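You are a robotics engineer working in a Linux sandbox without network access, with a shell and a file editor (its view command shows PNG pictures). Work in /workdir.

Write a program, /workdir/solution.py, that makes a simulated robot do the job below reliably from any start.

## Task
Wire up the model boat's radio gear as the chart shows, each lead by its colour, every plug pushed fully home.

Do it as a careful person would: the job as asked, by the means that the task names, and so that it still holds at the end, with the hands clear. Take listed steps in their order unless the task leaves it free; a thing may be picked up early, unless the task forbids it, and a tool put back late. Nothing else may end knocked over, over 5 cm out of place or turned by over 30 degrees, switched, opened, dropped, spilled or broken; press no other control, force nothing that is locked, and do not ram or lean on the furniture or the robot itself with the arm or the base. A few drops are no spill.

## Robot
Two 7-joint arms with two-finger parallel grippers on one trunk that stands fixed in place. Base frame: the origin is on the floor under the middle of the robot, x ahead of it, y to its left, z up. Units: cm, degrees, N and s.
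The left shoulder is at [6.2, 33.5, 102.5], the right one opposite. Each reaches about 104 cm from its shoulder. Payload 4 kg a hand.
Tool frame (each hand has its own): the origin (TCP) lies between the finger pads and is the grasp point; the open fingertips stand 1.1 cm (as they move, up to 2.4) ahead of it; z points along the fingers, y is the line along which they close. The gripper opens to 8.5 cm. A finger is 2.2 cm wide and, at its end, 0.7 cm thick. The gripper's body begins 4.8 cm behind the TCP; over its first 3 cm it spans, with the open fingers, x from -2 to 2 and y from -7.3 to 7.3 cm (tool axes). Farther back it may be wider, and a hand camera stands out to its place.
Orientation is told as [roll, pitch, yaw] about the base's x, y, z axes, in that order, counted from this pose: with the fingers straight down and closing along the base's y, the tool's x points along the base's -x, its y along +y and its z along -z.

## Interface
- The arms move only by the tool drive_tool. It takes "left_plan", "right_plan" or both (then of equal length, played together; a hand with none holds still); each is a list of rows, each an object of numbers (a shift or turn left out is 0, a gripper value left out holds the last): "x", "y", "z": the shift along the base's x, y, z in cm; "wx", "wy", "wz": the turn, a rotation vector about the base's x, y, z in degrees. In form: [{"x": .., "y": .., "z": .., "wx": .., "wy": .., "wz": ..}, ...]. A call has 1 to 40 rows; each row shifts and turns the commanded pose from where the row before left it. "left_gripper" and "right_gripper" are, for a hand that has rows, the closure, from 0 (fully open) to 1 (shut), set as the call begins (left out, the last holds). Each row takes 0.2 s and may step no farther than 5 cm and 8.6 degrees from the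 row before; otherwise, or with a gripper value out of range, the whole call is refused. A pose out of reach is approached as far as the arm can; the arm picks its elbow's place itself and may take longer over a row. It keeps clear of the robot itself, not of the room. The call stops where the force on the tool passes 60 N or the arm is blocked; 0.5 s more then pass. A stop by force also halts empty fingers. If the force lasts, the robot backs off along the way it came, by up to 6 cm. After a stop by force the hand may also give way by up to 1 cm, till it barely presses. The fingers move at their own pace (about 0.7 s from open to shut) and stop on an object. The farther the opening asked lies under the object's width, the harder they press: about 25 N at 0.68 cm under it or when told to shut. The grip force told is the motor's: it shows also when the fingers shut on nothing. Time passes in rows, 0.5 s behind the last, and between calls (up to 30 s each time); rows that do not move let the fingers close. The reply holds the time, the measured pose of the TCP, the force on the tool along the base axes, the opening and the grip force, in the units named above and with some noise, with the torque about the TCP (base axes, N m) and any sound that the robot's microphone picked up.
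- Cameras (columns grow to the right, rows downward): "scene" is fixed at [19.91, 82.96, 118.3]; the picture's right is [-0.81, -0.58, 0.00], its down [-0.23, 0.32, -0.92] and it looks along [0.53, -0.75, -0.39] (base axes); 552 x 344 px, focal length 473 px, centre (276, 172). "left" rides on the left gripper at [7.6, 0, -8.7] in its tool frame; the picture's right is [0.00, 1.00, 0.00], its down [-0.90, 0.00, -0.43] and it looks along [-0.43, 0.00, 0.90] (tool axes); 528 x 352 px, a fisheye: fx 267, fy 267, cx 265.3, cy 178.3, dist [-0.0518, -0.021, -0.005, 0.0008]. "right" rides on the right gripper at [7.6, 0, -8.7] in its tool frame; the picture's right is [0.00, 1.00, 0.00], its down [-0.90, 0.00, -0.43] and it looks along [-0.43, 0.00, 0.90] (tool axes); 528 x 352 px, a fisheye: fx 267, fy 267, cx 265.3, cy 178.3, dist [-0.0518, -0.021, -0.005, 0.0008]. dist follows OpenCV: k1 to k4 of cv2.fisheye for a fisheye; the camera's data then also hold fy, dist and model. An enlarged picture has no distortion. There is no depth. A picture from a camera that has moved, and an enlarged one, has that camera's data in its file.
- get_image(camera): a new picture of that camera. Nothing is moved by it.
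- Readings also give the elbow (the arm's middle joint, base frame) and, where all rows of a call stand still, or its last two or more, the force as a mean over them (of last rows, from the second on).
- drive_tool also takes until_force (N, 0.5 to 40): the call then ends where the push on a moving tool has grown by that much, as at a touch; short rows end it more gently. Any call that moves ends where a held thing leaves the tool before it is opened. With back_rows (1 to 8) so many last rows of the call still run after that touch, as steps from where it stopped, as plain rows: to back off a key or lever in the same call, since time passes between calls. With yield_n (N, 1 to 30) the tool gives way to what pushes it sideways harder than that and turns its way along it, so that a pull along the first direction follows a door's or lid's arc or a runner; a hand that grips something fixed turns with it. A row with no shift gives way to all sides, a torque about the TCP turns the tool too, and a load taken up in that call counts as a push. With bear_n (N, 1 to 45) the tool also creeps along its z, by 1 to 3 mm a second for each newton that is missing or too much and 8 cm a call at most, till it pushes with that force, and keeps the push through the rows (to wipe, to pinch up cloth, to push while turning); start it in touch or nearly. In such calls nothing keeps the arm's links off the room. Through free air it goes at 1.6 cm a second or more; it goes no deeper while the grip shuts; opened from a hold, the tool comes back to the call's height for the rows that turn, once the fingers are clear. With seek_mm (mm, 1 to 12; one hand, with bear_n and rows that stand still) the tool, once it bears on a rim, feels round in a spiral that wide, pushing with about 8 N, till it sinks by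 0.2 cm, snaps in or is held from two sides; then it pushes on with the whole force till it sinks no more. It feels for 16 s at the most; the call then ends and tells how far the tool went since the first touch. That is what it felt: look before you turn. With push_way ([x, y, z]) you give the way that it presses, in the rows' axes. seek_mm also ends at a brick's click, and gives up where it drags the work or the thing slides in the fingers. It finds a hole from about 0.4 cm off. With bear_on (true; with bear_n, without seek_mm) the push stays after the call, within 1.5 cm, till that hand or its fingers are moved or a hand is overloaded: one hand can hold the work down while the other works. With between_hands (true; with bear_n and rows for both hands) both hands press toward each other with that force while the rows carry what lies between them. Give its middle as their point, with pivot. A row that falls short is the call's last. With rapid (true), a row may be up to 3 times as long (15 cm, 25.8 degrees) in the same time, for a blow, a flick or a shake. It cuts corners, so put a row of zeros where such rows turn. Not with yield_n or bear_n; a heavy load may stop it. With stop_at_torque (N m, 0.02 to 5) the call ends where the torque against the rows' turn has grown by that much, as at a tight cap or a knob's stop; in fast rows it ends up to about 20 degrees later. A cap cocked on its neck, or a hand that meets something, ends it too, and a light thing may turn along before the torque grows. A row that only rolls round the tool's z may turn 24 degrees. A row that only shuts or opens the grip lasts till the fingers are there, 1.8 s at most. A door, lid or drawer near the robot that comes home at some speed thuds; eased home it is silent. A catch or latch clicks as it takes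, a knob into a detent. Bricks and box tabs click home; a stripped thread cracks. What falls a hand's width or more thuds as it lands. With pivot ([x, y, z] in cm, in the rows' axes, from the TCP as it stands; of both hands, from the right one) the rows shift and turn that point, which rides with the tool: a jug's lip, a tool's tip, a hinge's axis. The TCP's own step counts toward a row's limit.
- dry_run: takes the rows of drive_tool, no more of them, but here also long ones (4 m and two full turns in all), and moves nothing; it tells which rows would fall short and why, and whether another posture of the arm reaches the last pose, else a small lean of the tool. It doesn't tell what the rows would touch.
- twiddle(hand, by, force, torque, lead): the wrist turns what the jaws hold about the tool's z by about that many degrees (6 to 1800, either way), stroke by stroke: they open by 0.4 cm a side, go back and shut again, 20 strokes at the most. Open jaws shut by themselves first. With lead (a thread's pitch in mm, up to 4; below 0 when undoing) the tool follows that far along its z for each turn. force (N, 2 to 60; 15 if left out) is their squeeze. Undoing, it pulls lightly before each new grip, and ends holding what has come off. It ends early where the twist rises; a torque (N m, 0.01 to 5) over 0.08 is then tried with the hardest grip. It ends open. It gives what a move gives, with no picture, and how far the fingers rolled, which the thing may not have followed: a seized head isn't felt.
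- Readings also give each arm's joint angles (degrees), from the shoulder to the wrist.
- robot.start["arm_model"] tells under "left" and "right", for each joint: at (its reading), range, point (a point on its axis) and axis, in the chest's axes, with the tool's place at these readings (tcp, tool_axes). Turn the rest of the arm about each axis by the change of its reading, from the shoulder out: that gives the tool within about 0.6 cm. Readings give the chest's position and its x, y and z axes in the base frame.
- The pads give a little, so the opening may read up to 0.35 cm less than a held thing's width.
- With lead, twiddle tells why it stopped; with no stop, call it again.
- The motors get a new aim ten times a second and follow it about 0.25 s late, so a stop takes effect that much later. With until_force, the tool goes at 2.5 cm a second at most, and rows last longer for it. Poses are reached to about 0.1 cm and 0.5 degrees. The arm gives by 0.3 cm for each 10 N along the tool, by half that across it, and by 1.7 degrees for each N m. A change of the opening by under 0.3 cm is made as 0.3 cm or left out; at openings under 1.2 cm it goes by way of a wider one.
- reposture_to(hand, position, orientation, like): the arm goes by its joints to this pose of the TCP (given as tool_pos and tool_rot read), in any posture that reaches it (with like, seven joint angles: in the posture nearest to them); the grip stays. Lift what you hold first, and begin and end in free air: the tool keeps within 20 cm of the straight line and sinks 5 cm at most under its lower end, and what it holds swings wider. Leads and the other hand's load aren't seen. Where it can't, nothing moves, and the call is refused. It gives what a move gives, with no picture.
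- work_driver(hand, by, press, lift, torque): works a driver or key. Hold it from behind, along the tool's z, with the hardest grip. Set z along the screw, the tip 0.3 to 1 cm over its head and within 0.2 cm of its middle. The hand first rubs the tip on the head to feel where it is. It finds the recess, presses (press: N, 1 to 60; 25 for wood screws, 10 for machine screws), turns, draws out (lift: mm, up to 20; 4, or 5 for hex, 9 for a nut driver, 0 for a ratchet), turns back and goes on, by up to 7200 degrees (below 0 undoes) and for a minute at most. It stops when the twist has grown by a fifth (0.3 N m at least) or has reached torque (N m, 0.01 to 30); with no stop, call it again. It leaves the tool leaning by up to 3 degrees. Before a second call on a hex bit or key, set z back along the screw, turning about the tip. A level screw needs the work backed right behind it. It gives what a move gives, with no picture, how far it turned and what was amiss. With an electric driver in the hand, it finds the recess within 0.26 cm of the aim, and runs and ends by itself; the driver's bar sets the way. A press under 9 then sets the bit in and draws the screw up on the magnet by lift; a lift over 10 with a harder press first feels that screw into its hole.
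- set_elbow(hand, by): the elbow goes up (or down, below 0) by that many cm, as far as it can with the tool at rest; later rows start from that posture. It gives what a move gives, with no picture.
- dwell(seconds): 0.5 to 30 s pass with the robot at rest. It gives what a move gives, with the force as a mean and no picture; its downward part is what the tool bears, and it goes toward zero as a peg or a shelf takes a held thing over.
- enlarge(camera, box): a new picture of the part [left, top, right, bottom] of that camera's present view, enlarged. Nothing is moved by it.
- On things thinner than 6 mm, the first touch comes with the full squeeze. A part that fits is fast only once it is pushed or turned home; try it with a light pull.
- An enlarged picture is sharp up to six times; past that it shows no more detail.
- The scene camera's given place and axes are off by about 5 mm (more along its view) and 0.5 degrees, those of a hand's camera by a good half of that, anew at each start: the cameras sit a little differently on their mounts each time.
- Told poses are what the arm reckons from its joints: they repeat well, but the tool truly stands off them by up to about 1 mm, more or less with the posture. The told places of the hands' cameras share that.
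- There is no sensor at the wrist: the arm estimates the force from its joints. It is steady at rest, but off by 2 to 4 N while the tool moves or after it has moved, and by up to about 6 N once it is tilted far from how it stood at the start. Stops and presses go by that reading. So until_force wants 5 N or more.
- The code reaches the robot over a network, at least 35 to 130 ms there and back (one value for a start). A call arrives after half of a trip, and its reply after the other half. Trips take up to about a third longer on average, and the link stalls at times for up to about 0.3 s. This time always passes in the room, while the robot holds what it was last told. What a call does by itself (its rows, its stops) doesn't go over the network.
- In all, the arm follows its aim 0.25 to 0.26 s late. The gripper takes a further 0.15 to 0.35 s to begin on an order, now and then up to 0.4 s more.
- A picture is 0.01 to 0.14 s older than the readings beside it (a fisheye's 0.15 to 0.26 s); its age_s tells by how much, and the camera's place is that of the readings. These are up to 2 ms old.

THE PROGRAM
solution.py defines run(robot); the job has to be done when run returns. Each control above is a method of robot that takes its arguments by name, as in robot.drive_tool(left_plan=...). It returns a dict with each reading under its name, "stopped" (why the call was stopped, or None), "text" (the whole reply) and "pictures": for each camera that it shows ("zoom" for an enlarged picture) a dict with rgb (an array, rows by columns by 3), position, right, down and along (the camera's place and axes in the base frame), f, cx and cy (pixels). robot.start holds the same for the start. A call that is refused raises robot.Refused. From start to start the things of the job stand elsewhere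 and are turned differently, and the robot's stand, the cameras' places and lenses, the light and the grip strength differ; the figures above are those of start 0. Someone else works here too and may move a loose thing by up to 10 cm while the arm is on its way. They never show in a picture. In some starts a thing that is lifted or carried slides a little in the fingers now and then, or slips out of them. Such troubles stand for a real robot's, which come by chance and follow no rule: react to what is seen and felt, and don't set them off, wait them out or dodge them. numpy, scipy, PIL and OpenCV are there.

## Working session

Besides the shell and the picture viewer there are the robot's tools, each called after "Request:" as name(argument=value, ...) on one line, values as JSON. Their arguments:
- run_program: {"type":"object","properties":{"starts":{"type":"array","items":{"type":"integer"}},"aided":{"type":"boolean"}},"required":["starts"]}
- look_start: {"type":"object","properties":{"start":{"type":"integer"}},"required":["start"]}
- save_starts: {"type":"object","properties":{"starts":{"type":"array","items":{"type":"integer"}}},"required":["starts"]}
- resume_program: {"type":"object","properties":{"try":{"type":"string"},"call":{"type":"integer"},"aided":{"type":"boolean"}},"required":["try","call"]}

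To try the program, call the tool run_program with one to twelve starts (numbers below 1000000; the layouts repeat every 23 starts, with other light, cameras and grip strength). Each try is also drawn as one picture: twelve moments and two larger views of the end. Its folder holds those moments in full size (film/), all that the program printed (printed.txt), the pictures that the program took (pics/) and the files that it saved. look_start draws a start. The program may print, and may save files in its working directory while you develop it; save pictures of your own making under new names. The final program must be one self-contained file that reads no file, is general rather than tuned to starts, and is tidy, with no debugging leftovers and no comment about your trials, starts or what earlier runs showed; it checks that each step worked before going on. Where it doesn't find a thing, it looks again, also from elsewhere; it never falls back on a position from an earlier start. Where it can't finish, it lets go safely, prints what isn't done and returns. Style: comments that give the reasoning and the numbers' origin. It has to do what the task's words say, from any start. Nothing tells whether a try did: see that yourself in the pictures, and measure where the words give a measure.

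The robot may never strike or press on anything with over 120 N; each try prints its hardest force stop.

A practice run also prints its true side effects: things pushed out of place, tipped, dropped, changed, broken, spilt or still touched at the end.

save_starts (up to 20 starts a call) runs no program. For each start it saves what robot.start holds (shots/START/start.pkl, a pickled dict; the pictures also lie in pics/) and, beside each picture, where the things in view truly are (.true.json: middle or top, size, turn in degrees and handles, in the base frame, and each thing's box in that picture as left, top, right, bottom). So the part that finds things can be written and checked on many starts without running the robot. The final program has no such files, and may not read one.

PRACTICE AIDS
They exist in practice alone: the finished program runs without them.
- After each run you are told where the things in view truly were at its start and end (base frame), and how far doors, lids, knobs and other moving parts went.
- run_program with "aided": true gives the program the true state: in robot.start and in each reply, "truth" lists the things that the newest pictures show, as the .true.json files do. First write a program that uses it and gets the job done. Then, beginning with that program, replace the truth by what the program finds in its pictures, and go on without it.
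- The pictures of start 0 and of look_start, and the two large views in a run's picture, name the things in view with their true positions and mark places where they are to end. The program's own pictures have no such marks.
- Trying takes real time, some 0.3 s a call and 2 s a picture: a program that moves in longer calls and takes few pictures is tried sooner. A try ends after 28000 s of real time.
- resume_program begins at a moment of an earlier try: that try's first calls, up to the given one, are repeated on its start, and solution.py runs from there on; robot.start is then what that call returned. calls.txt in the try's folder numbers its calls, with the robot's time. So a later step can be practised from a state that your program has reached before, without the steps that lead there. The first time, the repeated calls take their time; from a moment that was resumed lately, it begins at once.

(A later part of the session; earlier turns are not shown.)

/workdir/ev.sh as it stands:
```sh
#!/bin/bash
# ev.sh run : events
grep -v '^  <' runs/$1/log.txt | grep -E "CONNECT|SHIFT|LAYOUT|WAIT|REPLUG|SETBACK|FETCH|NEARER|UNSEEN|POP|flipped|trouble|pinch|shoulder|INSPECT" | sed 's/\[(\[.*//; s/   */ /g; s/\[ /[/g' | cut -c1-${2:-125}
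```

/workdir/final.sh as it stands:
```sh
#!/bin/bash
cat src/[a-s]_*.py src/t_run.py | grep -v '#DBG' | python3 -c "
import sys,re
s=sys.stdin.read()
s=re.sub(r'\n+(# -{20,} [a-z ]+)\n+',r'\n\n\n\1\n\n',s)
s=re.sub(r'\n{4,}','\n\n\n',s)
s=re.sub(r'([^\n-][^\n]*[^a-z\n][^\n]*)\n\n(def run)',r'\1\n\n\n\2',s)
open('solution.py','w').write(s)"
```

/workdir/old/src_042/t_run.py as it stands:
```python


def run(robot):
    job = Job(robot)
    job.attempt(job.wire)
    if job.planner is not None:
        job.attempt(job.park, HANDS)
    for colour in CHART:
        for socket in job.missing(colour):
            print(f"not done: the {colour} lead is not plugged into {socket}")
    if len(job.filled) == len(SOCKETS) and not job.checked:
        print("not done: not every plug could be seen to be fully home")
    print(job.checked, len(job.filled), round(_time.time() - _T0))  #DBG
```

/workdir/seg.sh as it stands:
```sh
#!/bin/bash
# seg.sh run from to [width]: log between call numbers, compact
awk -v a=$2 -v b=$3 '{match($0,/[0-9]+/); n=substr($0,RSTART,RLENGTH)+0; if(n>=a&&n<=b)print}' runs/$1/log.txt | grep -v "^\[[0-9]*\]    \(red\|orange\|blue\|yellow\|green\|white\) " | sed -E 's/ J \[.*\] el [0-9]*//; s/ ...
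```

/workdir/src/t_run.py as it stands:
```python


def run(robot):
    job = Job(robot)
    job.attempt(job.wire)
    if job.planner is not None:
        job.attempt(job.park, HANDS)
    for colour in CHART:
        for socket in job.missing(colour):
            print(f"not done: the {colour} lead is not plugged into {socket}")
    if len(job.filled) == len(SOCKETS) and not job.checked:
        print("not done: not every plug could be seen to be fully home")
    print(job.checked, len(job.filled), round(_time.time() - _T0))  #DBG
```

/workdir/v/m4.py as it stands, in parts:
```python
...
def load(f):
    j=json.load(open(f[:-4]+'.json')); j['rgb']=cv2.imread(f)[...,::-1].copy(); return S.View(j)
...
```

```bash
cd /workdir && cp old/solution_044.py solution.py && python3 - <<'E'
import glob,json,numpy as np,os
for run in ('044_start171','042_start148'):
    out=[]
    for f in sorted(glob.glob(f'runs/{run}/pics/*.json')):
        if 'true' in f: continue
        j=json.load(open(f)); p=np.array(j['position'])
        if j['f']>1000 and -22<p[1]<6 and j['along'][0]>0.3 and p[2]<100: out.append(os.path.basename(f)[:-5].split('_')[0]+f":{p[0]:.0f},{p[1]:.0f},{p[2]:.0f}")
    print(run,' '.join(out))
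E
cat v/pf.py; grep -n "push\|first\|seek\|hole\|swivel\|hold\|SETBACK" runs/045_start171/log.txt | sed -n '/yellow/,$p' | head -0; ./ev.sh 045_start171 | head -40
```

```text
044_start171 405:54,-18,98 410:53,-18,91 435:70,-13,86 436:70,-13,86 442:55,-8,98 447:54,-8,91 698:65,-1,92 712:56,-8,98 718:55,-9,92 767:66,-3,92 816:64,-19,86 817:64,-19,86 825:54,-12,97 830:53,-12,90 868:64,-1,92 870:64,-1,93 872:64,-1,94 877:55,-4,98 882:54,-3,91 907:69,0,85 908:69,0,85 953:38,-19,90 955:37,-14,91 957:36,-9,90 959:36,-7,90 961:36,-4,90
042_start148 331:54,-18,97 337:53,-18,91 363:70,-13,86 364:70,-13,86 370:55,-8,98 376:54,-8,91 524:65,-1,92 627:54,-12,91 637:55,-12,98 642:55,-12,92 682:65,-1,92 684:65,-2,93 686:65,-1,94 690:57,-3,99 696:55,-3,92 721:69,-0,85 722:69,-0,85 770:37,-19,90 772:37,-14,91 774:36,-9,90 776:36,-7,90 778:36,-4,90
"""python3 v/pf.py cols H RUN n...: pictures of a final-build run by call number"""
import sys,glob,cv2,numpy as np
sys.path.insert(0,'.')
from pv import montage,tile
def files(run):
    calls=[l.split() for l in open(f'runs/{run}/calls.txt')]
    ns=[int(c[0]) for c in calls if c[-1] in('enlarge','get_image')]
    fs=[f for f in sorted(glob.glob(f'runs/{run}/pics/*.png'),key=lambda f:int(f.split('/')[-1].split('_')[0])) if '/000_' not in f]
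    return dict(zip(ns,fs))
if __name__=='__main__':
    cols,H,run=int(sys.argv[1]),int(sys.argv[2]),sys.argv[3]; F=files(run); ims=[]
    for a in sys.argv[4:]:
        if '-' in a:
            lo,hi=map(int,a.split('-')); ns=[k for k in F if lo<=k<=hi]
        else: ns=[max(k for k in F if k<=int(a))]
        for n in ns:
            im=tile(cv2.imread(F[n]),H,str(n)); W=int(H*1.2)
            if im.shape[1]>W: im=cv2.resize(im,(W,int(H*W/im.shape[1])))
            ims.append(np.pad(im,((0,H-im.shape[0]),(0,W-im.shape[1]),(0,0))))
    montage(ims,cols)
[57] CONNECT red BATTERY OUT left [75.7 31.49 74.66 12.99 0. ] 0 []
[104] CONNECT red FUSE IN left [75.19 26.46 74.66 110.27 0. ] 14 []
[146] SHIFT blue left [71.86 15.85 74.66 20.27 0. ] -15 to [80.44 20.33 74.66 20.27 0. ]
[166] CONNECT blue CONTROLLER MOTOR left [74.08 10.76 74.66 371.79 0. ] 0 []
[213] CONNECT blue MOTOR IN left [76.66 25.37 74.66 248.21 0. ] 14 []
[256] SHIFT green right [71.49 -27.54 74.66 331.37 0. ] -15 to [77.3 -29.06 74.66 331.37 0. ]
[275] CONNECT green SERVO IN right [74.36 -22.72 74.66 337.73 0. ] 0 []
[322] CONNECT green RECEIVER RUDDER right [74.31 -28.79 74.66 106.04 0. ] 0 []
[377] SHIFT orange left [72.4 41.46 74.66 376.68 0. ] -15 to [77.5 41.45 74.66 376.68 0. ]
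[399] CONNECT orange FUSE OUT left [74.02 36.18 74.66 373.65 0. ] 0 []
[447] CONNECT orange CONTROLLER POWER left [74.97 41.46 74.66 249.97 0. ] 14 []
[483] CONNECT white RECEIVER LIGHT left [80. 4.11 74.66 344.02 0. ] -15 []
[545] CONNECT white MAST LIGHT IN right [72.91 -9.12 74.77 111.69 5.19] 14 []
[583] CONNECT yellow RECEIVER SPEED right [82.66 -16.78 74.66 -7.55 0. ] -12 []
[630] CONNECT yellow CONTROLLER SIGNAL left [78.34 -8.01 74.66 138.22 0. ] 22 []
[646] trouble: the yellow plug does not go into CONTROLLER SIGNAL
[655] SETBACK the yellow plug does not go into CONTROLLER SIGNAL
[693] LAYOUT RECEIVER SPEED [77.41 8.89 74.66 -147.68 0. ]
[745] CONNECT yellow CONTROLLER SIGNAL left [74. 4.58 74.66 -5.6 0. ] -4 []
[752] trouble: the fingers did not close on the barrel
[752] SETBACK the fingers did not close on the barrel
[760] FETCH yellow [72.77 2.53 74.66 347.01 0. ] 10
[766] pinch right [76.2 2.13 74.66 24.82 0. ] -20 [-0.34 0. 2.03] to [79.36 -9.11 74.66 157.78 0. ]
[784] CONNECT yellow CONTROLLER SIGNAL left [79.36 -9.87 74.66 130.85 0. ] 28 []
[850] INSPECT proud set() hidden set()
[850] INSPECT set()
```

```bash
cd /workdir && python3 - <<'E'
import glob,json,numpy as np,os,cv2
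ims=[]
for run,lo,hi in (('044_start171',685,835),('042_start148',510,645)):
    for f in sorted(glob.glob(f'runs/{run}/pics/*.png'),key=lambda f:int(os.path.basename(f).split('_')[0])):
        n=int(os.path.basename(f).split('_')[0])
        if not lo<=n<=hi: continue
        j=json.load(open(f[:-4]+'.json'))
        if j['f']>1400 or (j['f']>900 and j['position'][2]<96):
            im=cv2.resize(cv2.imread(f),(190,190)); t=f"{run[-3:]} {n}"
            cv2.putText(im,t,(2,12),0,0.42,(0,0,0),3); cv2.putText(im,t,(2,12),0,0.42,(0,255,255),1); ims.append(im)
print(len(ims)); ims=ims[:35]
ims+=[np.zeros((190,190,3),np.uint8)]*(-len(ims)%7)
cv2.imwrite('v/b.png',np.vstack([np.hstack(ims[i:i+7]) for i in range(0,len(ims),7)]))
E
./seg.sh 045_start171 630 655 170
```

```text
21
[630] option left [78.34 -8.01 74.66 138.22 0. ] (22,array([-0.33,0. ,2.32])) 3.0 clutter 0.08
[630] option right [78.34 -8.01 74.66 138.22 0. ] (18,array([-0.36,0. ,2.23])) 1.0 clutter 0.08
[630] CONNECT yellow CONTROLLER SIGNAL left [78.34 -8.01 74.66 138.22 0. ] 22 []
 <631> r n=18 [49.97,-51.96,104.07] [-0.2,10.4,-179.9] F [0.0,1.7,0.4] g 8.53 0.0 
 <632> l n=20 [74.18,-0.89,95.11] [-0.1,-19.2,-54.2] F [-0.8,0.1,2.1] g 2.52 0.0 
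 <633> l n=7 [76.38,-6.31,86.21] [0.0,-22.0,-41.7] F [-0.7,0.3,0.8] g 2.52 0.1 
 <634> l n=16 [76.38,-6.25,79.89] [0.0,-22.0,-41.7] F [0.3,1.2,1.9] g 2.52 0.1 
[635] close 0.5 [-0.77 0.69 0. 2.58 0. ]
 <636> l n=6 [76.13,-6.11,78.25] [0.0,-22.0,-41.7] F [0.1,-0.2,2.0] g 2.52 0.1 
 <637> l n=11 [76.61,-6.47,76.68] [0.1,-22.1,-41.7] F [-2.4,1.4,5.6] g 2.52 0.1 
[637] touch 0.07
 <638> l n=1 [76.64,-6.47,76.72] [-0.1,-22.2,-41.6] F [-0.9,-0.3,5.4] g 1.28 29.2 
 <639> l n=8 [76.59,-6.49,79.29] [-0.3,-21.9,-41.5] F [-0.2,0.0,0.6] g 1.28 29.0 
[641] hold 0.34 [-0.29 -0. 2.35] 22.2 => [-1.36 -0.02 2.83] 23.8 
 <642> l n=4 [76.57,-6.5,80.3] [-0.3,-21.9,-41.6] F [-0.2,-0.1,0.1] g 1.28 28.8 
[643] hold 0.36 [-0.29 -0. 2.35] 22.2 => [-1.27 -0. 2.78] 23.4 
 <644> l n=4 [76.55,-6.48,81.31] [-0.3,-22.0,-41.6] F [-0.6,-0.5,0.3] g 1.28 28.6 
[645] hold 0.39 [-0.29 -0. 2.35] 22.2 => [-1.26 -0.01 2.78] 23.8 
 <646> l n=6 [75.19,-3.32,87.23] [0.3,-22.0,-41.7] F [0.4,0.2,0.3] g 1.28 28.8 
[646] trouble: the yellow plug does not go into CONTROLLER SIGNAL
 <647> l n=7 [75.21,-3.36,95.91] [0.3,-22.0,-41.7] F [-1.2,0.5,1.2] g 1.28 28.7 
 <648> l n=20 [76.54,-3.39,95.16] [18.3,12.4,-175.2] F [0.2,-0.5,1.6] g 1.28 28.8 
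 <649> l n=20 [76.85,-4.53,94.54] [-26.2,-12.3,79.6] F [-1.4,-0.5,-1.3] g 1.28 28.8 
 <650> l n=18 [77.9,-4.21,86.27] [-0.3,-22.2,-8.8] F [-0.4,0.0,0.4] g 1.28 29.3 
 <651> l n=16 [77.76,-4.2,79.94] [0.1,-21.8,-8.9] F [-1.5,-0.6,0.5] g 1.28 28.6 
 <652> l n=20 [79.07,-4.48,76.79] [0.1,-22.1,-8.8] F [-3.6,0.8,1.7] g 1.28 28.5 STOP 
 <653> l n=1 [79.08,-4.44,76.78] [0.1,-22.0,-8.8] F [-3.8,0.9,1.6] g 1.28 29.3 
 <654> l n=1 [79.07,-4.41,76.84] [0.2,-22.1,-8.6] F [-4.3,1.0,2.1] g 2.21 0.0 
 <655> l n=11 [79.05,-4.36,95.8] [-1.8,-25.4,-8.8] F [-0.5,0.5,1.3] g 2.48 0.1 
[655] SETBACK the yellow plug does not go into CONTROLLER SIGNAL
```

View /workdir/v/b.png

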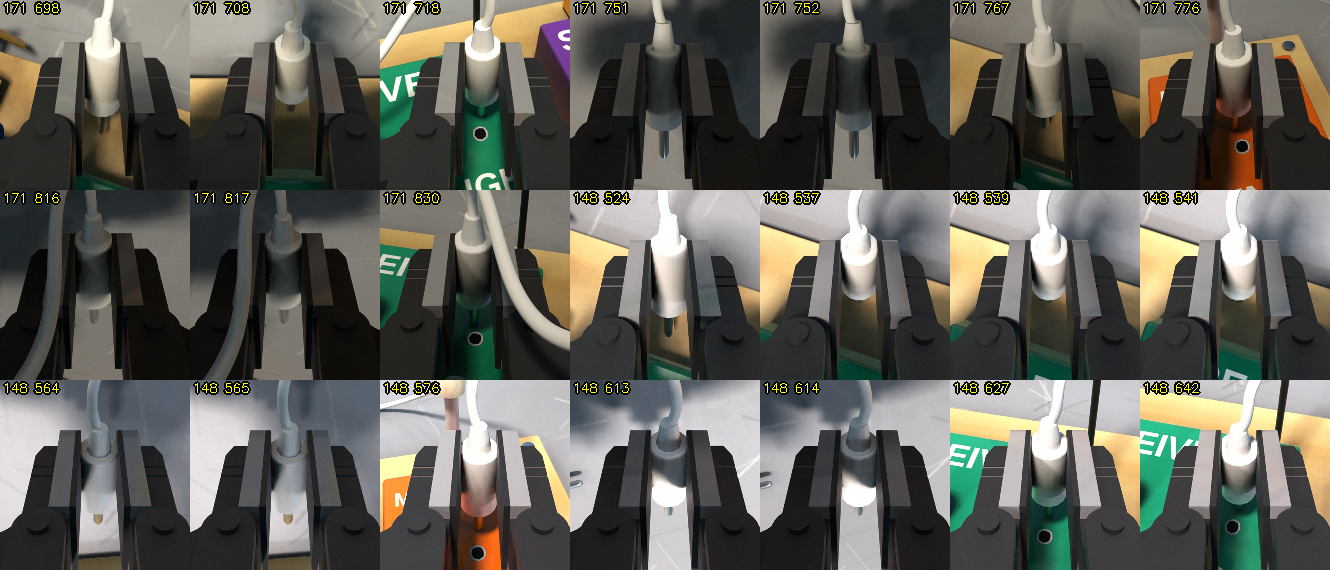

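```bash
cd /workdir && ./final.sh && cmp solution.py old/solution_044.py && echo same; python3 lint.py; grep -n -i "start [0-9]\|trial run\|earlier run\|truth\|pickle\|#DBG" solution.py | head
```

```text
same
unused global _
unused global run
1923 lines; over 130: 4 over 140: 0 132
```

Request:
run_program(starts=[172,173,174,175,176,177,178,179,180,181,182,183])

```text
start 172: the program ran to its end; ended at 1154 s after 692 calls; force stops 0; side effects: none; picture: runs/046_start172/film.png
truly, at the start (base frame, cm): red lead middle [87.8, 6.4, 75.7]; red plug middle [80.9, 12.6, 74.6], turned -108.0 degrees; red plug middle [79.2, 7.3, 74.6], turned -108.0 degrees; orange lead middle [76.7, 35.9, 74.2]; orange plug middle [67.7, 33.3, 74.6], turned -57.0 degrees; orange plug middle [70.8, 28.7, 74.6], turned -57.0 degrees; blue lead middle [81.7, 12.6, 74.2]; blue plug middle [72.8, 15.7, 74.6], turned -93.0 degrees; blue plug middle [72.6, 10.2, 74.6], turned -93.0 degrees; yellow lead middle [85.7, -31.1, 74.2]; yellow plug middle [76.7, -27.5, 74.6], turned -96.0 degrees; yellow plug middle [76.6, -33.1, 74.6], turned -94.0 degrees; green lead middle [83.6, -42.5, 74.2]; green plug middle [75.5, -37.5, 74.6], turned -105.0 degrees; green plug middle [74.1, -42.9, 74.6], turned -105.0 degrees; white lead middle [84.9, -17.2, 74.2]
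truly, at the end (base frame, cm): red lead middle [65.2, 22.0, 82.2]; red plug middle [60.8, 17.8, 79.1], turned -82.0 degrees; red plug middle [60.8, 25.2, 79.5], turned -10.0 degrees; orange lead middle [62.6, 6.2, 81.4]; orange plug middle [60.8, 7.2, 79.1], turned -162.0 degrees; orange plug middle [60.8, 13.4, 79.1], turned -96.0 degrees; blue lead middle [59.7, -6.0, 80.0]; blue plug middle [60.8, -9.0, 79.5], turned -168.0 degrees; blue plug middle [60.8, 2.8, 79.1], turned -102.0 degrees; yellow lead middle [61.8, -6.2, 81.0]; yellow plug middle [60.8, -16.4, 78.7], turned -80.0 degrees; yellow plug middle [60.8, -1.6, 78.9], turned -20.0 degrees; green lead middle [59.0, -27.2, 86.9]; green plug middle [60.8, -32.6, 79.3], turned 119.0 degrees; green plug middle [60.8, -20.8, 78.7], turned -103.0 degrees; white lead middle [64.0, -32.7, 84.2]

start 173: the program ran to its end; ended at 1369 s after 755 calls; force stops 0; side effects: none; picture: runs/046_start173/film.png
truly, at the start (base frame, cm): red lead middle [86.8, 20.9, 74.2]; red plug middle [79.4, 22.6, 74.6], turned -94.0 degrees; red plug middle [79.1, 17.1, 74.6], turned -94.0 degrees; orange lead middle [80.7, 34.2, 74.2]; orange plug middle [73.8, 40.5, 74.6], turned -115.0 degrees; orange plug middle [71.5, 35.5, 74.6], turned -115.0 degrees; blue lead middle [82.1, 1.1, 74.2]; blue plug middle [76.2, 8.3, 74.6], turned -124.0 degrees; blue plug middle [73.1, 3.7, 74.6], turned -124.0 degrees; yellow lead middle [85.4, -16.8, 74.2]; yellow plug middle [76.9, -12.4, 74.6], turned -100.0 degrees; yellow plug middle [75.9, -17.9, 74.6], turned -100.0 degrees; green lead middle [82.8, -34.3, 74.2]; green plug middle [73.7, -31.5, 74.6], turned -91.0 degrees; green plug middle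 [73.6, -37.0, 74.6], turned -91.0 degrees; white lead middle [82.6, -8.1, 74.2]
truly, at the end (base frame, cm): red lead middle [62.2, 34.6, 82.5]; red plug middle [60.8, 27.8, 79.1], turned -73.0 degrees; red plug middle [60.8, 35.2, 79.5], turned -71.0 degrees; orange lead middle [63.7, 17.0, 82.3]; orange plug middle [60.8, 17.2, 79.1], turned -145.0 degrees; orange plug middle [60.8, 23.4, 79.1], turned -87.0 degrees; blue lead middle [65.7, 7.6, 81.0]; blue plug middle [60.8, 12.8, 79.1], turned -88.0 degrees; blue plug middle [60.8, 1.0, 79.5], turned -62.0 degrees; yellow lead middle [62.2, -1.1, 81.1]; yellow plug middle [60.8, -6.4, 78.7], turned -161.0 degrees; yellow plug middle [60.8, 8.4, 78.9], turned -76.0 degrees; green lead middle [64.4, -14.1, 82.9]; green plug middle [60.8, -22.6, 79.3], turned -84.0 degrees; green plug middle [60.8, -10.8, 78.7], turned -22.0 degrees; white lead middle [65.1, -23.0, 81.4]

start 174: the program ran to its end; ended at 1355 s after 770 calls; force stops 0; side effects: none; picture: runs/046_start174/film.png
truly, at the start (base frame, cm): red lead middle [81.9, 22.7, 74.2]; red plug middle [72.6, 21.9, 74.6], turned -68.0 degrees; red plug middle [74.7, 16.8, 74.6], turned -68.0 degrees; orange lead middle [87.4, 31.0, 74.2]; orange plug middle [81.9, 38.5, 74.6], turned -126.0 degrees; orange plug middle [78.6, 34.1, 74.6], turned -126.0 degrees; blue lead middle [81.0, 6.6, 74.2]; blue plug middle [72.5, 10.5, 74.6], turned -98.0 degrees; blue plug middle [71.8, 5.0, 74.6], turned -98.0 degrees; yellow lead middle [83.8, -24.8, 74.2]; yellow plug middle [78.2, -17.0, 74.6], turned -128.0 degrees; yellow plug middle [74.8, -21.4, 74.6], turned -128.0 degrees; green lead middle [77.9, -40.2, 74.2]; green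 plug middle [71.5, -33.1, 74.6], turned -121.0 degrees; green plug middle [68.6, -37.9, 74.6], turned -121.0 degrees; white lead middle [83.1, -14.1, 74.2]
truly, at the end (base frame, cm): red lead middle [64.1, 34.2, 81.6]; red plug middle [60.8, 27.8, 79.1], turned -72.0 degrees; red plug middle [60.8, 35.2, 79.5], turned -58.0 degrees; orange lead middle [63.3, 16.7, 81.8]; orange plug middle [60.8, 17.2, 79.1], turned -144.0 degrees; orange plug middle [60.8, 23.4, 79.1], turned -77.0 degrees; blue lead middle [66.0, 7.5, 82.7]; blue plug middle [60.8, 12.8, 79.1], turned -96.0 degrees; blue plug middle [60.8, 1.0, 79.5], turned -60.0 degrees; yellow lead middle [56.9, 2.9, 81.7]; yellow plug middle [60.8, 8.4, 78.9], turned 169.0 degrees; yellow plug middle [60.8, -6.4, 78.7], turned -85.0 degrees; green lead middle [64.0, -14.5, 80.6]; green plug middle [60.8, -22.6, 79.3], turned -92.0 degrees; green plug middle [60.8, -10.8, 78.7], turned -15.0 degrees; white lead middle [63.5, -24.9, 80.9]
setback: something is in the fingers' way

start 175: the program ran to its end; ended at 1179 s after 669 calls; force stops 0; side effects: none; picture: runs/046_start175/film.png
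truly, at the start (base frame, cm): red lead middle [84.5, 28.9, 74.2]; red plug middle [75.3, 26.8, 74.6], turned -60.0 degrees; red plug middle [78.1, 22.0, 74.6], turned -60.0 degrees; orange lead middle [87.6, 39.2, 74.2]; orange plug middle [79.3, 43.3, 74.6], turned -99.0 degrees; orange plug middle [78.4, 37.9, 74.6], turned -99.0 degrees; blue lead middle [81.3, 12.7, 74.2]; blue plug middle [72.2, 14.8, 74.6], turned -86.0 degrees; blue plug middle [72.6, 9.2, 74.6], turned -86.0 degrees; yellow lead middle [83.9, -17.8, 74.3]; yellow plug middle [77.1, -11.2, 74.6], turned -116.0 degrees; yellow plug middle [74.4, -16.2, 74.6], turned -115.0 degrees; green lead middle [84.1, -22.4, 74.3]; green plug middle [74.7, -20.8, 74.6], turned -86.0 degrees; green plug middle [75.4, -26.3, 74.6], turned -83.0 degrees; white lead middle [84.8, -3.8, 74.2]
truly, at the end (base frame, cm): red lead middle [64.1, 39.2, 81.6]; red plug middle [60.8, 32.8, 79.1], turned -103.0 degrees; red plug middle [60.8, 40.2, 79.5], turned -46.0 degrees; orange lead middle [63.8, 22.0, 82.0]; orange plug middle [60.8, 22.2, 79.1], turned -134.0 degrees; orange plug middle [60.8, 28.4, 79.1], turned -82.0 degrees; blue lead middle [65.8, 13.1, 82.3]; blue plug middle [60.8, 17.8, 79.1], turned -86.0 degrees; blue plug middle [60.8, 6.0, 79.5], turned -45.0 degrees; yellow lead middle [64.4, 6.5, 81.6]; yellow plug middle [60.8, -1.4, 78.7], turned -82.0 degrees; yellow plug middle [60.8, 13.4, 78.9], turned -21.0 degrees; green lead middle [64.9, -11.7, 79.5]; green plug middle [60.8, -5.8, 78.7], turned -67.0 degrees; green plug middle [60.8, -17.6, 79.3], turned -43.0 degrees; white lead middle [64.1, -19.6, 81.2]

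start 176: the program ran to its end; ended at 1434 s after 801 calls; force stops 0; side effects: none; picture: runs/046_start176/film.png
truly, at the start (base frame, cm): red lead middle [82.0, 20.1, 74.2]; red plug middle [74.9, 26.2, 74.6], turned -113.0 degrees; red plug middle [72.7, 21.1, 74.6], turned -114.0 degrees; orange lead middle [80.6, 34.8, 74.2]; orange plug middle [71.4, 36.4, 74.6], turned -82.0 degrees; orange plug middle [72.1, 30.9, 74.6], turned -82.0 degrees; blue lead middle [84.6, 6.9, 74.2]; blue plug middle [77.6, 13.2, 74.6], turned -115.0 degrees; blue plug middle [75.3, 8.2, 74.6], turned -115.0 degrees; yellow lead middle [85.8, -18.6, 74.2]; yellow plug middle [77.2, -16.3, 74.6], turned -94.0 degrees; yellow plug middle [76.8, -21.8, 74.6], turned -94.0 degrees; green lead middle [84.5, -31.1, 74.2]; green plug middle [75.5, -28.0, 74.6], turned -92.0 degrees; green plug middle [75.3, -33.5, 74.6], turned -92.0 degrees; white lead middle [83.8, -3.6, 74.2]
truly, at the end (base frame, cm): red lead middle [65.3, 29.1, 83.9]; red plug middle [60.8, 35.2, 79.5], turned -178.0 degrees; red plug middle [60.8, 27.8, 79.1], turned -86.0 degrees; orange lead middle [62.7, 16.2, 82.1]; orange plug middle [60.8, 17.2, 79.1], turned -144.0 degrees; orange plug middle [60.8, 23.4, 79.1], turned -93.0 degrees; blue lead middle [65.5, 5.1, 81.4]; blue plug middle [60.8, 12.8, 79.1], turned -153.0 degrees; blue plug middle [60.8, 1.0, 79.5], turned -113.0 degrees; yellow lead middle [62.2, 3.8, 80.6]; yellow plug middle [60.8, -6.4, 78.7], turned -77.0 degrees; yellow plug middle [60.8, 8.4, 78.9], turned -14.0 degrees; green lead middle [64.1, -15.7, 80.6]; green plug middle [60.8, -22.6, 79.3], turned -82.0 degrees; green plug middle [60.8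, -10.8, 78.7], turned 9.0 degrees; white lead middle [62.7, -21.2, 80.8]
setback: something is in the fingers' way
setback: something is in the fingers' way

start 177: the program ran to its end; ended at 1644 s after 881 calls; force stops 0; side effects: none; picture: runs/046_start177/film.png
truly, at the start (base frame, cm): red lead middle [81.2, 22.3, 74.2]; red plug middle [72.0, 22.7, 74.6], turned -79.0 degrees; red plug middle [73.2, 17.3, 74.6], turned -72.0 degrees; orange lead middle [83.8, 31.6, 74.2]; orange plug middle [74.6, 32.9, 74.6], turned -81.0 degrees; orange plug middle [75.5, 27.5, 74.6], turned -81.0 degrees; blue lead middle [82.2, 13.3, 74.2]; blue plug middle [72.7, 13.0, 74.6], turned -73.0 degrees; blue plug middle [74.8, 7.8, 74.6], turned -68.0 degrees; yellow lead middle [88.0, -13.0, 74.3]; yellow plug middle [81.8, -5.6, 74.6], turned -92.0 degrees; yellow plug middle [81.6, -11.2, 74.6], turned -92.0 degrees; green lead middle [81.4, -24.8, 74.2]; green plug middle [71.9, -25.0, 74.6], turned -72.0 degrees; green plug middle [73.6, -30.3, 74.6], turned -72.0 degrees; white lead middle [82.1, -3.3, 74.2]
truly, at the end (base frame, cm): red lead middle [64.4, 34.0, 82.0]; red plug middle [60.8, 27.8, 79.1], turned -78.0 degrees; red plug middle [60.8, 35.2, 79.5], turned -61.0 degrees; orange lead middle [62.9, 24.2, 81.3]; orange plug middle [60.8, 17.2, 79.1], turned -88.0 degrees; orange plug middle [60.8, 23.4, 79.1], turned -30.0 degrees; blue lead middle [64.8, 5.9, 80.6]; blue plug middle [60.8, 12.8, 79.1], turned -103.0 degrees; blue plug middle [60.8, 1.0, 79.5], turned 42.0 degrees; yellow lead middle [63.2, 0.6, 81.0]; yellow plug middle [60.8, 8.4, 78.9], turned -145.0 degrees; yellow plug middle [60.8, -6.4,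 78.7], turned -83.0 degrees; green lead middle [64.0, -14.8, 80.4]; green plug middle [60.8, -22.6, 79.3], turned -83.0 degrees; green plug middle [60.8, -10.8, 78.7], turned -22.0 degrees; white lead middle [65.0, -23.1, 82.8]

start 178: the program ran to its end; ended at 1424 s after 814 calls; force stops 0; side effects: none; picture: runs/046_start178/film.png
truly, at the start (base frame, cm): red lead middle [83.1, 32.8, 74.4]; red plug middle [73.8, 32.9, 74.6], turned -73.0 degrees; red plug middle [75.3, 27.6, 74.6], turned -74.0 degrees; orange lead middle [80.2, 38.5, 74.2]; orange plug middle [72.7, 44.1, 74.6], turned -110.0 degrees; orange plug middle [70.9, 38.9, 74.6], turned -110.0 degrees; blue lead middle [81.7, 14.0, 74.2]; blue plug middle [73.5, 18.4, 74.6], turned -101.0 degrees; blue plug middle [72.4, 12.9, 74.6], turned -101.0 degrees; yellow lead middle [87.5, -7.9, 74.2]; yellow plug middle [79.7, -4.6, 74.6], turned -97.0 degrees; yellow plug middle [79.0, -10.1, 74.6], turned -97.0 degrees; green lead middle [86.5, -18.8, 74.2]; green plug middle [76.9, -19.6, 74.6], turned -69.0 degrees; green plug middle [78.9, -24.7, 74.6], turned -69.0 degrees; white lead middle [80.7, 1.9, 74.2]
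truly, at the end (base frame, cm): red lead middle [66.0, 41.4, 81.9]; red plug middle [60.8, 45.2, 79.5], turned -86.0 degrees; red plug middle [60.8, 37.8, 79.1], turned -62.0 degrees; orange lead middle [64.3, 27.9, 81.8]; orange plug middle [60.8, 27.2, 79.1], turned -128.0 degrees; orange plug middle [60.8, 33.4, 79.1], turned -71.0 degrees; blue lead middle [65.9, 18.0, 83.1]; blue plug middle [60.8, 22.8, 79.1], turned -74.0 degrees; blue plug middle [60.8, 11.0, 79.5], turned -50.0 degrees; yellow lead middle [58.1, 13.7, 81.1]; yellow plug middle [60.8, 18.4, 78.9], turned 130.0 degrees; yellow plug middle [60.8, 3.6, 78.7], turned -88.0 degrees; green lead middle [64.2, -5.7, 80.8]; green plug middle [60.8, -12.6, 79.3], turned -73.0 degrees; green plug middle [60.8, -0.8, 78.7], turned -15.0 degrees; white lead middle [64.0, -14.4, 81.0]

start 179: the program ran to its end; ended at 1594 s after 866 calls; force stops 0; side effects: none; picture: runs/046_start179/film.png
truly, at the start (base frame, cm): red lead middle [81.4, 25.8, 74.3]; red plug middle [75.7, 33.0, 74.6], turned -125.0 degrees; red plug middle [72.3, 28.7, 74.7], turned -123.0 degrees; orange lead middle [80.5, 40.8, 74.2]; orange plug middle [72.3, 45.2, 74.6], turned -101.0 degrees; orange plug middle [71.2, 39.8, 74.6], turned -101.0 degrees; blue lead middle [80.5, 23.2, 74.3]; blue plug middle [71.0, 22.3, 74.7], turned -67.0 degrees; blue plug middle [73.4, 17.4, 74.7], turned -70.0 degrees; yellow lead middle [81.7, -9.1, 74.2]; yellow plug middle [72.2, -8.4, 74.6], turned -78.0 degrees; yellow plug middle [73.4, -13.8, 74.6], turned -78.0 degrees; green lead middle [90.5, -18.6, 74.2]; green plug middle [81.2, -16.3, 74.6], turned -87.0 degrees; green plug middle [81.4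, -21.8, 74.6], turned -87.0 degrees; white lead middle [82.0, 5.3, 74.2]
truly, at the end (base frame, cm): red lead middle [61.9, 35.8, 83.2]; red plug middle [60.8, 45.2, 79.5], turned -117.0 degrees; red plug middle [60.8, 37.8, 79.1], turned 32.0 degrees; orange lead middle [63.8, 27.2, 81.3]; orange plug middle [60.8, 27.2, 79.1], turned -130.0 degrees; orange plug middle [60.8, 33.4, 79.1], turned -108.0 degrees; blue lead middle [62.7, 21.4, 83.5]; blue plug middle [60.9, 22.8, 79.1], turned -78.0 degrees; blue plug middle [60.8, 11.0, 79.5], turned -66.0 degrees; yellow lead middle [59.7, 13.5, 80.7]; yellow plug middle [60.8, 3.6, 78.7], turned -84.0 degrees; yellow plug middle [60.8, 18.4, 78.9], turned -16.0 degrees; green lead middle [64.3, -6.1, 81.0]; green plug middle [60.8, -12.6, 79.3], turned -77.0 degrees; green plug middle [60.8, -0.8, 78.7], turned 28.0 degrees; white lead middle [60.1, -11.2, 80.4]

start 180: the program ran to its end; ended at 1597 s after 855 calls; force stops 0; side effects: none; picture: runs/046_start180/film.png
truly, at the start (base frame, cm): red lead middle [81.9, 22.7, 74.4]; red plug middle [72.6, 22.4, 74.6], turned -71.0 degrees; red plug middle [74.2, 17.2, 74.6], turned -73.0 degrees; orange lead middle [80.5, 27.3, 74.2]; orange plug middle [75.4, 34.9, 74.6], turned -127.0 degrees; orange plug middle [71.6, 30.8, 74.6], turned -128.0 degrees; blue lead middle [82.3, 5.2, 74.2]; blue plug middle [74.8, 10.8, 74.6], turned -109.0 degrees; blue plug middle [72.9, 5.6, 74.6], turned -110.0 degrees; yellow lead middle [84.1, -20.3, 74.2]; yellow plug middle [76.1, -15.0, 74.6], turned -107.0 degrees; yellow plug middle [74.5, -20.3, 74.6], turned -107.0 degrees; green lead middle [92.9, -28.0, 74.2]; green plug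 middle [83.5, -26.1, 74.6], turned -60.0 degrees; green plug middle [86.3, -30.9, 74.6], turned -60.0 degrees; white lead middle [85.3, -3.7, 74.2]
truly, at the end (base frame, cm): red lead middle [64.0, 34.2, 81.6]; red plug middle [60.8, 27.8, 79.1], turned -86.0 degrees; red plug middle [60.8, 35.2, 79.5], turned -56.0 degrees; orange lead middle [63.3, 16.6, 81.7]; orange plug middle [60.9, 17.2, 79.1], turned -139.0 degrees; orange plug middle [60.8, 23.4, 79.1], turned -87.0 degrees; blue lead middle [65.7, 7.4, 81.2]; blue plug middle [60.8, 12.8, 79.1], turned -97.0 degrees; blue plug middle [60.7, 1.0, 79.5], turned -45.0 degrees; yellow lead middle [62.7, 3.4, 81.6]; yellow plug middle [60.8, -6.4, 78.7], turned -68.0 degrees; yellow plug middle [60.8, 8.4, 78.9], turned -19.0 degrees; green lead middle [63.3, -16.3, 80.1]; green plug middle [60.8, -10.8, 78.7], turned 131.0 degrees; green plug middle [60.8, -22.6, 79.3], turned -107.0 degrees; white lead middle [63.7, -22.3, 84.6]
setback: something is in the fingers' way
setback: something is in the fingers' way

start 181: the program ran to its end; ended at 1283 s after 716 calls; force stops 0; side effects: none; picture: runs/046_start181/film.png
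truly, at the start (base frame, cm): red lead middle [84.6, 21.0, 74.2]; red plug middle [75.6, 23.4, 74.6], turned -88.0 degrees; red plug middle [75.8, 17.9, 74.6], turned -88.0 degrees; orange lead middle [88.7, 35.9, 74.2]; orange plug middle [79.3, 35.5, 74.6], turned -70.0 degrees; orange plug middle [81.2, 30.3, 74.6], turned -71.0 degrees; blue lead middle [80.9, 8.1, 74.2]; blue plug middle [71.6, 9.2, 74.6], turned -80.0 degrees; blue plug middle [72.6, 3.8, 74.6], turned -80.0 degrees; yellow lead middle [80.9, -10.3, 74.2]; yellow plug middle [71.9, -13.6, 74.6], turned -53.0 degrees; yellow plug middle [75.3, -18.0, 74.6], turned -53.0 degrees; green lead middle [86.4, -31.8, 74.2]; green plug middle [76.8, -31.7, 74.6], turned -74.0 degrees; green plug middle [78.4, -37.0, 74.6], turned -74.0 degrees; white lead middle [86.7, -3.9, 74.8]
truly, at the end (base frame, cm): red lead middle [64.1, 34.1, 81.7]; red plug middle [60.8, 27.8, 79.1], turned -85.0 degrees; red plug middle [60.8, 35.2, 79.5], turned -60.0 degrees; orange lead middle [57.8, 16.9, 82.2]; orange plug middle [60.8, 23.4, 79.1], turned -71.0 degrees; orange plug middle [60.7, 17.2, 79.1], turned 42.0 degrees; blue lead middle [65.5, 7.4, 80.8]; blue plug middle [60.8, 12.8, 79.1], turned -103.0 degrees; blue plug middle [60.8, 1.0, 79.5], turned -51.0 degrees; yellow lead middle [62.9, 3.5, 81.5]; yellow plug middle [60.8, -6.4, 78.7], turned -80.0 degrees; yellow plug middle [60.8, 8.4, 78.9], turned -14.0 degrees; green lead middle [64.0, -14.8, 80.4]; green plug middle [60.8, -22.6, 79.3], turned -88.0 degrees; green plug middle [60.8, -10.8, 78.7], turned -24.0 degrees; white lead middle [65.0, -22.8, 82.9]

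start 182: the program ran to its end; ended at 1222 s after 708 calls; force stops 0; side effects: none; picture: runs/046_start182/film.png
truly, at the start (base frame, cm): red lead middle [81.5, 32.7, 74.2]; red plug middle [72.2, 32.3, 74.6], turned -70.0 degrees; red plug middle [74.0, 27.0, 74.6], turned -71.0 degrees; orange lead middle [85.4, 38.9, 74.3]; orange plug middle [77.3, 43.6, 74.6], turned -103.0 degrees; orange plug middle [76.1, 38.2, 74.7], turned -104.0 degrees; blue lead middle [81.6, 20.0, 74.2]; blue plug middle [72.3, 20.8, 74.6], turned -78.0 degrees; blue plug middle [73.4, 15.4, 74.6], turned -78.0 degrees; yellow lead middle [86.5, -15.6, 74.2]; yellow plug middle [78.6, -10.3, 74.6], turned -108.0 degrees; yellow plug middle [76.9, -15.5, 74.6], turned -106.0 degrees; green lead middle [87.4, -22.6, 74.4]; green plug middle [77.8, -22.6, 74.6], turned -74.0 degrees; green plug middle [79.4, -27.9, 74.6], turned -73.0 degrees; white lead middle [83.9, 8.7, 74.2]
truly, at the end (base frame, cm): red lead middle [63.8, 39.6, 81.6]; red plug middle [60.8, 32.8, 79.1], turned -75.0 degrees; red plug middle [60.8, 40.2, 79.5], turned -49.0 degrees; orange lead middle [63.9, 22.1, 82.0]; orange plug middle [60.8, 22.2, 79.1], turned -137.0 degrees; orange plug middle [60.8, 28.4, 79.1], turned -83.0 degrees; blue lead middle [65.8, 13.0, 82.6]; blue plug middle [60.8, 17.8, 79.1], turned -89.0 degrees; blue plug middle [60.8, 6.0, 79.5], turned -49.0 degrees; yellow lead middle [57.4, 9.3, 80.6]; yellow plug middle [60.8, 13.4, 78.9], turned 140.0 degrees; yellow plug middle [60.8, -1.4, 78.7], turned -84.0 degrees; green lead middle [64.1, -10.0, 80.4]; green plug middle [60.8, -17.6, 79.3], turned -77.0 degrees; green plug middle [60.8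, -5.8, 78.7], turned -17.0 degrees; white lead middle [57.5, -20.7, 81.3]
setback: the fingers did not close on the cord

start 183: the program ran to its end; ended at 1179 s after 680 calls; force stops 0; side effects: none; picture: runs/046_start183/film.png
truly, at the start (base frame, cm): red lead middle [81.9, 16.0, 74.3]; red plug middle [76.1, 23.2, 74.7], turned -124.0 degrees; red plug middle [72.9, 18.8, 74.7], turned -125.0 degrees; orange lead middle [87.0, 32.7, 74.2]; orange plug middle [80.1, 39.0, 74.6], turned -116.0 degrees; orange plug middle [77.7, 34.0, 74.6], turned -116.0 degrees; blue lead middle [82.5, 11.9, 74.3]; blue plug middle [73.4, 9.1, 74.6], turned -57.0 degrees; blue plug middle [76.7, 4.6, 74.6], turned -57.0 degrees; yellow lead middle [88.8, -18.0, 75.6]; yellow plug middle [81.8, -11.4, 74.6], turned -108.0 degrees; yellow plug middle [80.0, -16.7, 74.6], turned -109.0 degrees; green lead middle [84.2, -33.8, 74.2]; green plug middle [76.6, -28.0, 74.6], turned -110.0 degrees; green plug middle [74.7, -33.2, 74.6], turned -111.0 degrees; white lead middle [82.4, -10.6, 74.2]
truly, at the end (base frame, cm): red lead middle [63.4, 34.9, 81.9]; red plug middle [60.8, 27.8, 79.1], turned -103.0 degrees; red plug middle [60.8, 35.2, 79.5], turned -60.0 degrees; orange lead middle [63.2, 16.6, 81.8]; orange plug middle [60.8, 17.2, 79.1], turned -146.0 degrees; orange plug middle [60.8, 23.4, 79.1], turned -87.0 degrees; blue lead middle [66.2, 7.3, 82.2]; blue plug middle [60.8, 12.8, 79.1], turned -96.0 degrees; blue plug middle [60.8, 1.0, 79.5], turned -71.0 degrees; yellow lead middle [57.3, 3.4, 81.7]; yellow plug middle [60.8, -6.4, 78.7], turned 95.0 degrees; yellow plug middle [60.8, 8.4, 78.9], turned -63.0 degrees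; green lead middle [61.1, -17.0, 87.2]; green plug middle [60.8, -22.6, 79.3], turned 123.0 degrees; green plug middle [60.8, -10.8, 78.7], turned -69.0 degrees; white lead middle [65.0, -22.7, 82.5]
setback: something is in the fingers' way
```

```bash
cd /workdir && python3 v/ends.py 046 172,173,174,175,176,177,178,179,180,181,182,183 white 200 6; for s in 172 173 174 175 176 177 178 179 180 181 182 183; do echo "$s: $(cat runs/046_start$s/printed.txt | tr '\n' ';')"; done; cmp solution.py old/solution_044.py && echo "final in place"
```

```text
start172 -0.01 +0.01 -0.01 +0.04 +0.04 +0.01 -0.04 +0.01 -0.01 +0.01 -0.07 -0.01
start173 +0.00 +0.00 +0.00 +0.03 +0.03 +0.00 +0.00 -0.04 -0.07 +0.04 -0.04 +0.04
start174 +0.00 -0.03 +0.00 +0.00 +0.03 +0.03 +0.03 +0.01 -0.04 +0.04 -0.01 -0.01
start175 +0.00 +0.00 +0.00 +0.00 +0.03 +0.00 +0.06 +0.06 +0.00 +0.00 -0.06 -0.06
start176 -0.03 +0.00 +0.00 +0.00 +0.03 +0.06 +0.06 +0.00 -0.06 +0.00 -0.03 +0.00
start177 +0.00 +0.00 +0.00 -0.03 +0.03 +0.00 +0.00 +0.00 -0.03 +0.06 -0.03 +0.00
start178 -0.03 +0.00 +0.03 +0.00 +0.06 +0.00 +0.06 +0.06 +0.00 +0.03 -0.03 +0.00
start179 -0.03 -0.03 +0.00 +0.00 +0.03 +0.06 +0.00 +0.03 -0.03 +0.00 +0.00 -0.03
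start180 -0.09 +0.00 +0.00 +0.00 -0.03 +0.00 +0.00 +0.00 +0.00 +0.06 +0.00 +0.00
start181 -0.03 +0.00 +0.00 +0.00 +0.03 +0.06 +0.03 +0.01 -0.01 +0.01 -0.04 -0.01
start182 -0.03 +0.00 +0.00 +0.00 +0.03 +0.03 +0.00 +0.00 -0.06 +0.00 +0.00 +0.00
start183 -0.03 +0.00 +0.00 +0.03 -0.03 +0.00 +0.00 +0.01 -0.01 +0.01 -0.04 -0.01
172: 
173: 
174: setback: something is in the fingers' way;
175: 
176: setback: something is in the fingers' way;setback: something is in the fingers' way;
177: 
178: 
179: 
180: setback: something is in the fingers' way;setback: something is in the fingers' way;
181: 
182: setback: the fingers did not close on the cord;
183: setback: something is in the fingers' way;
final in place
```

View /workdir/v/a.png

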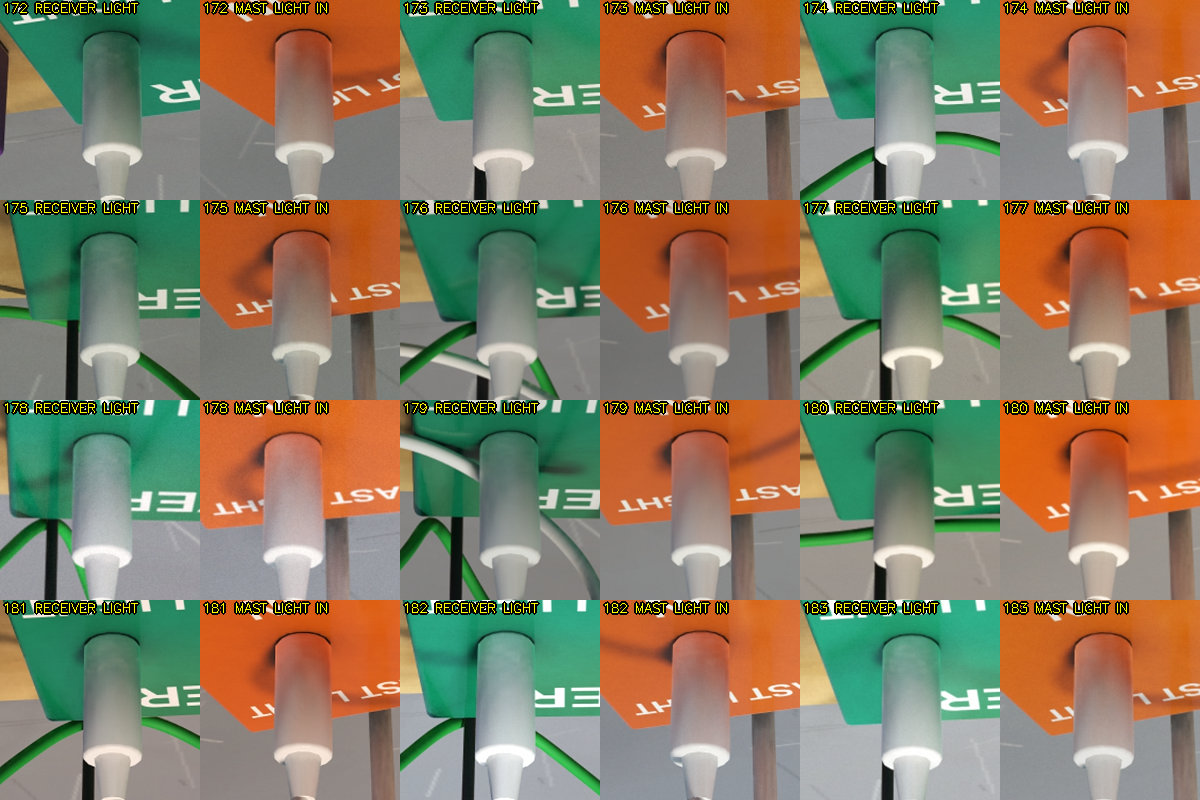

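View /workdir/runs/046_start183/film.png

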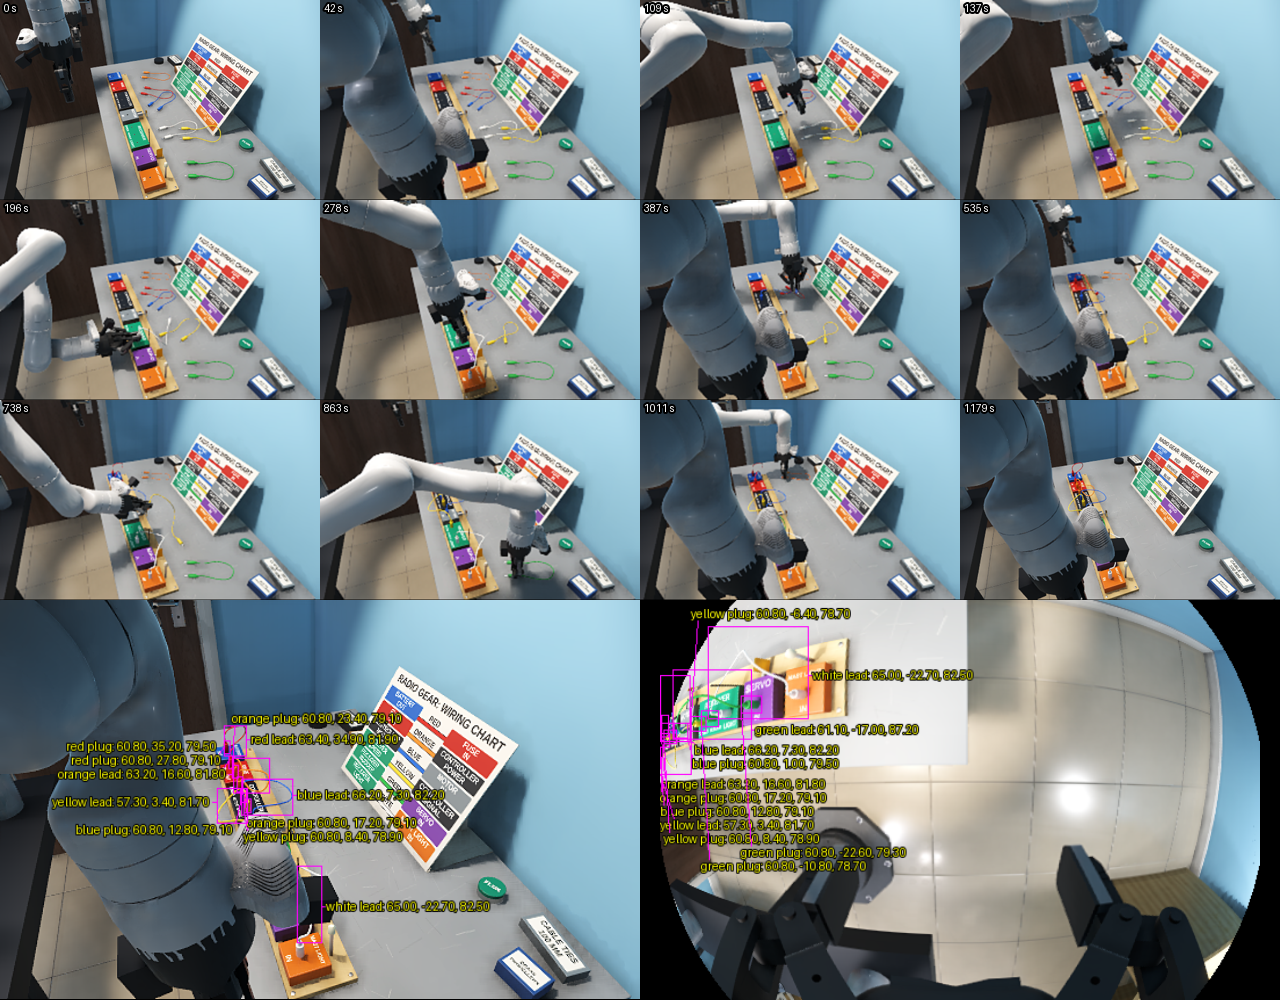

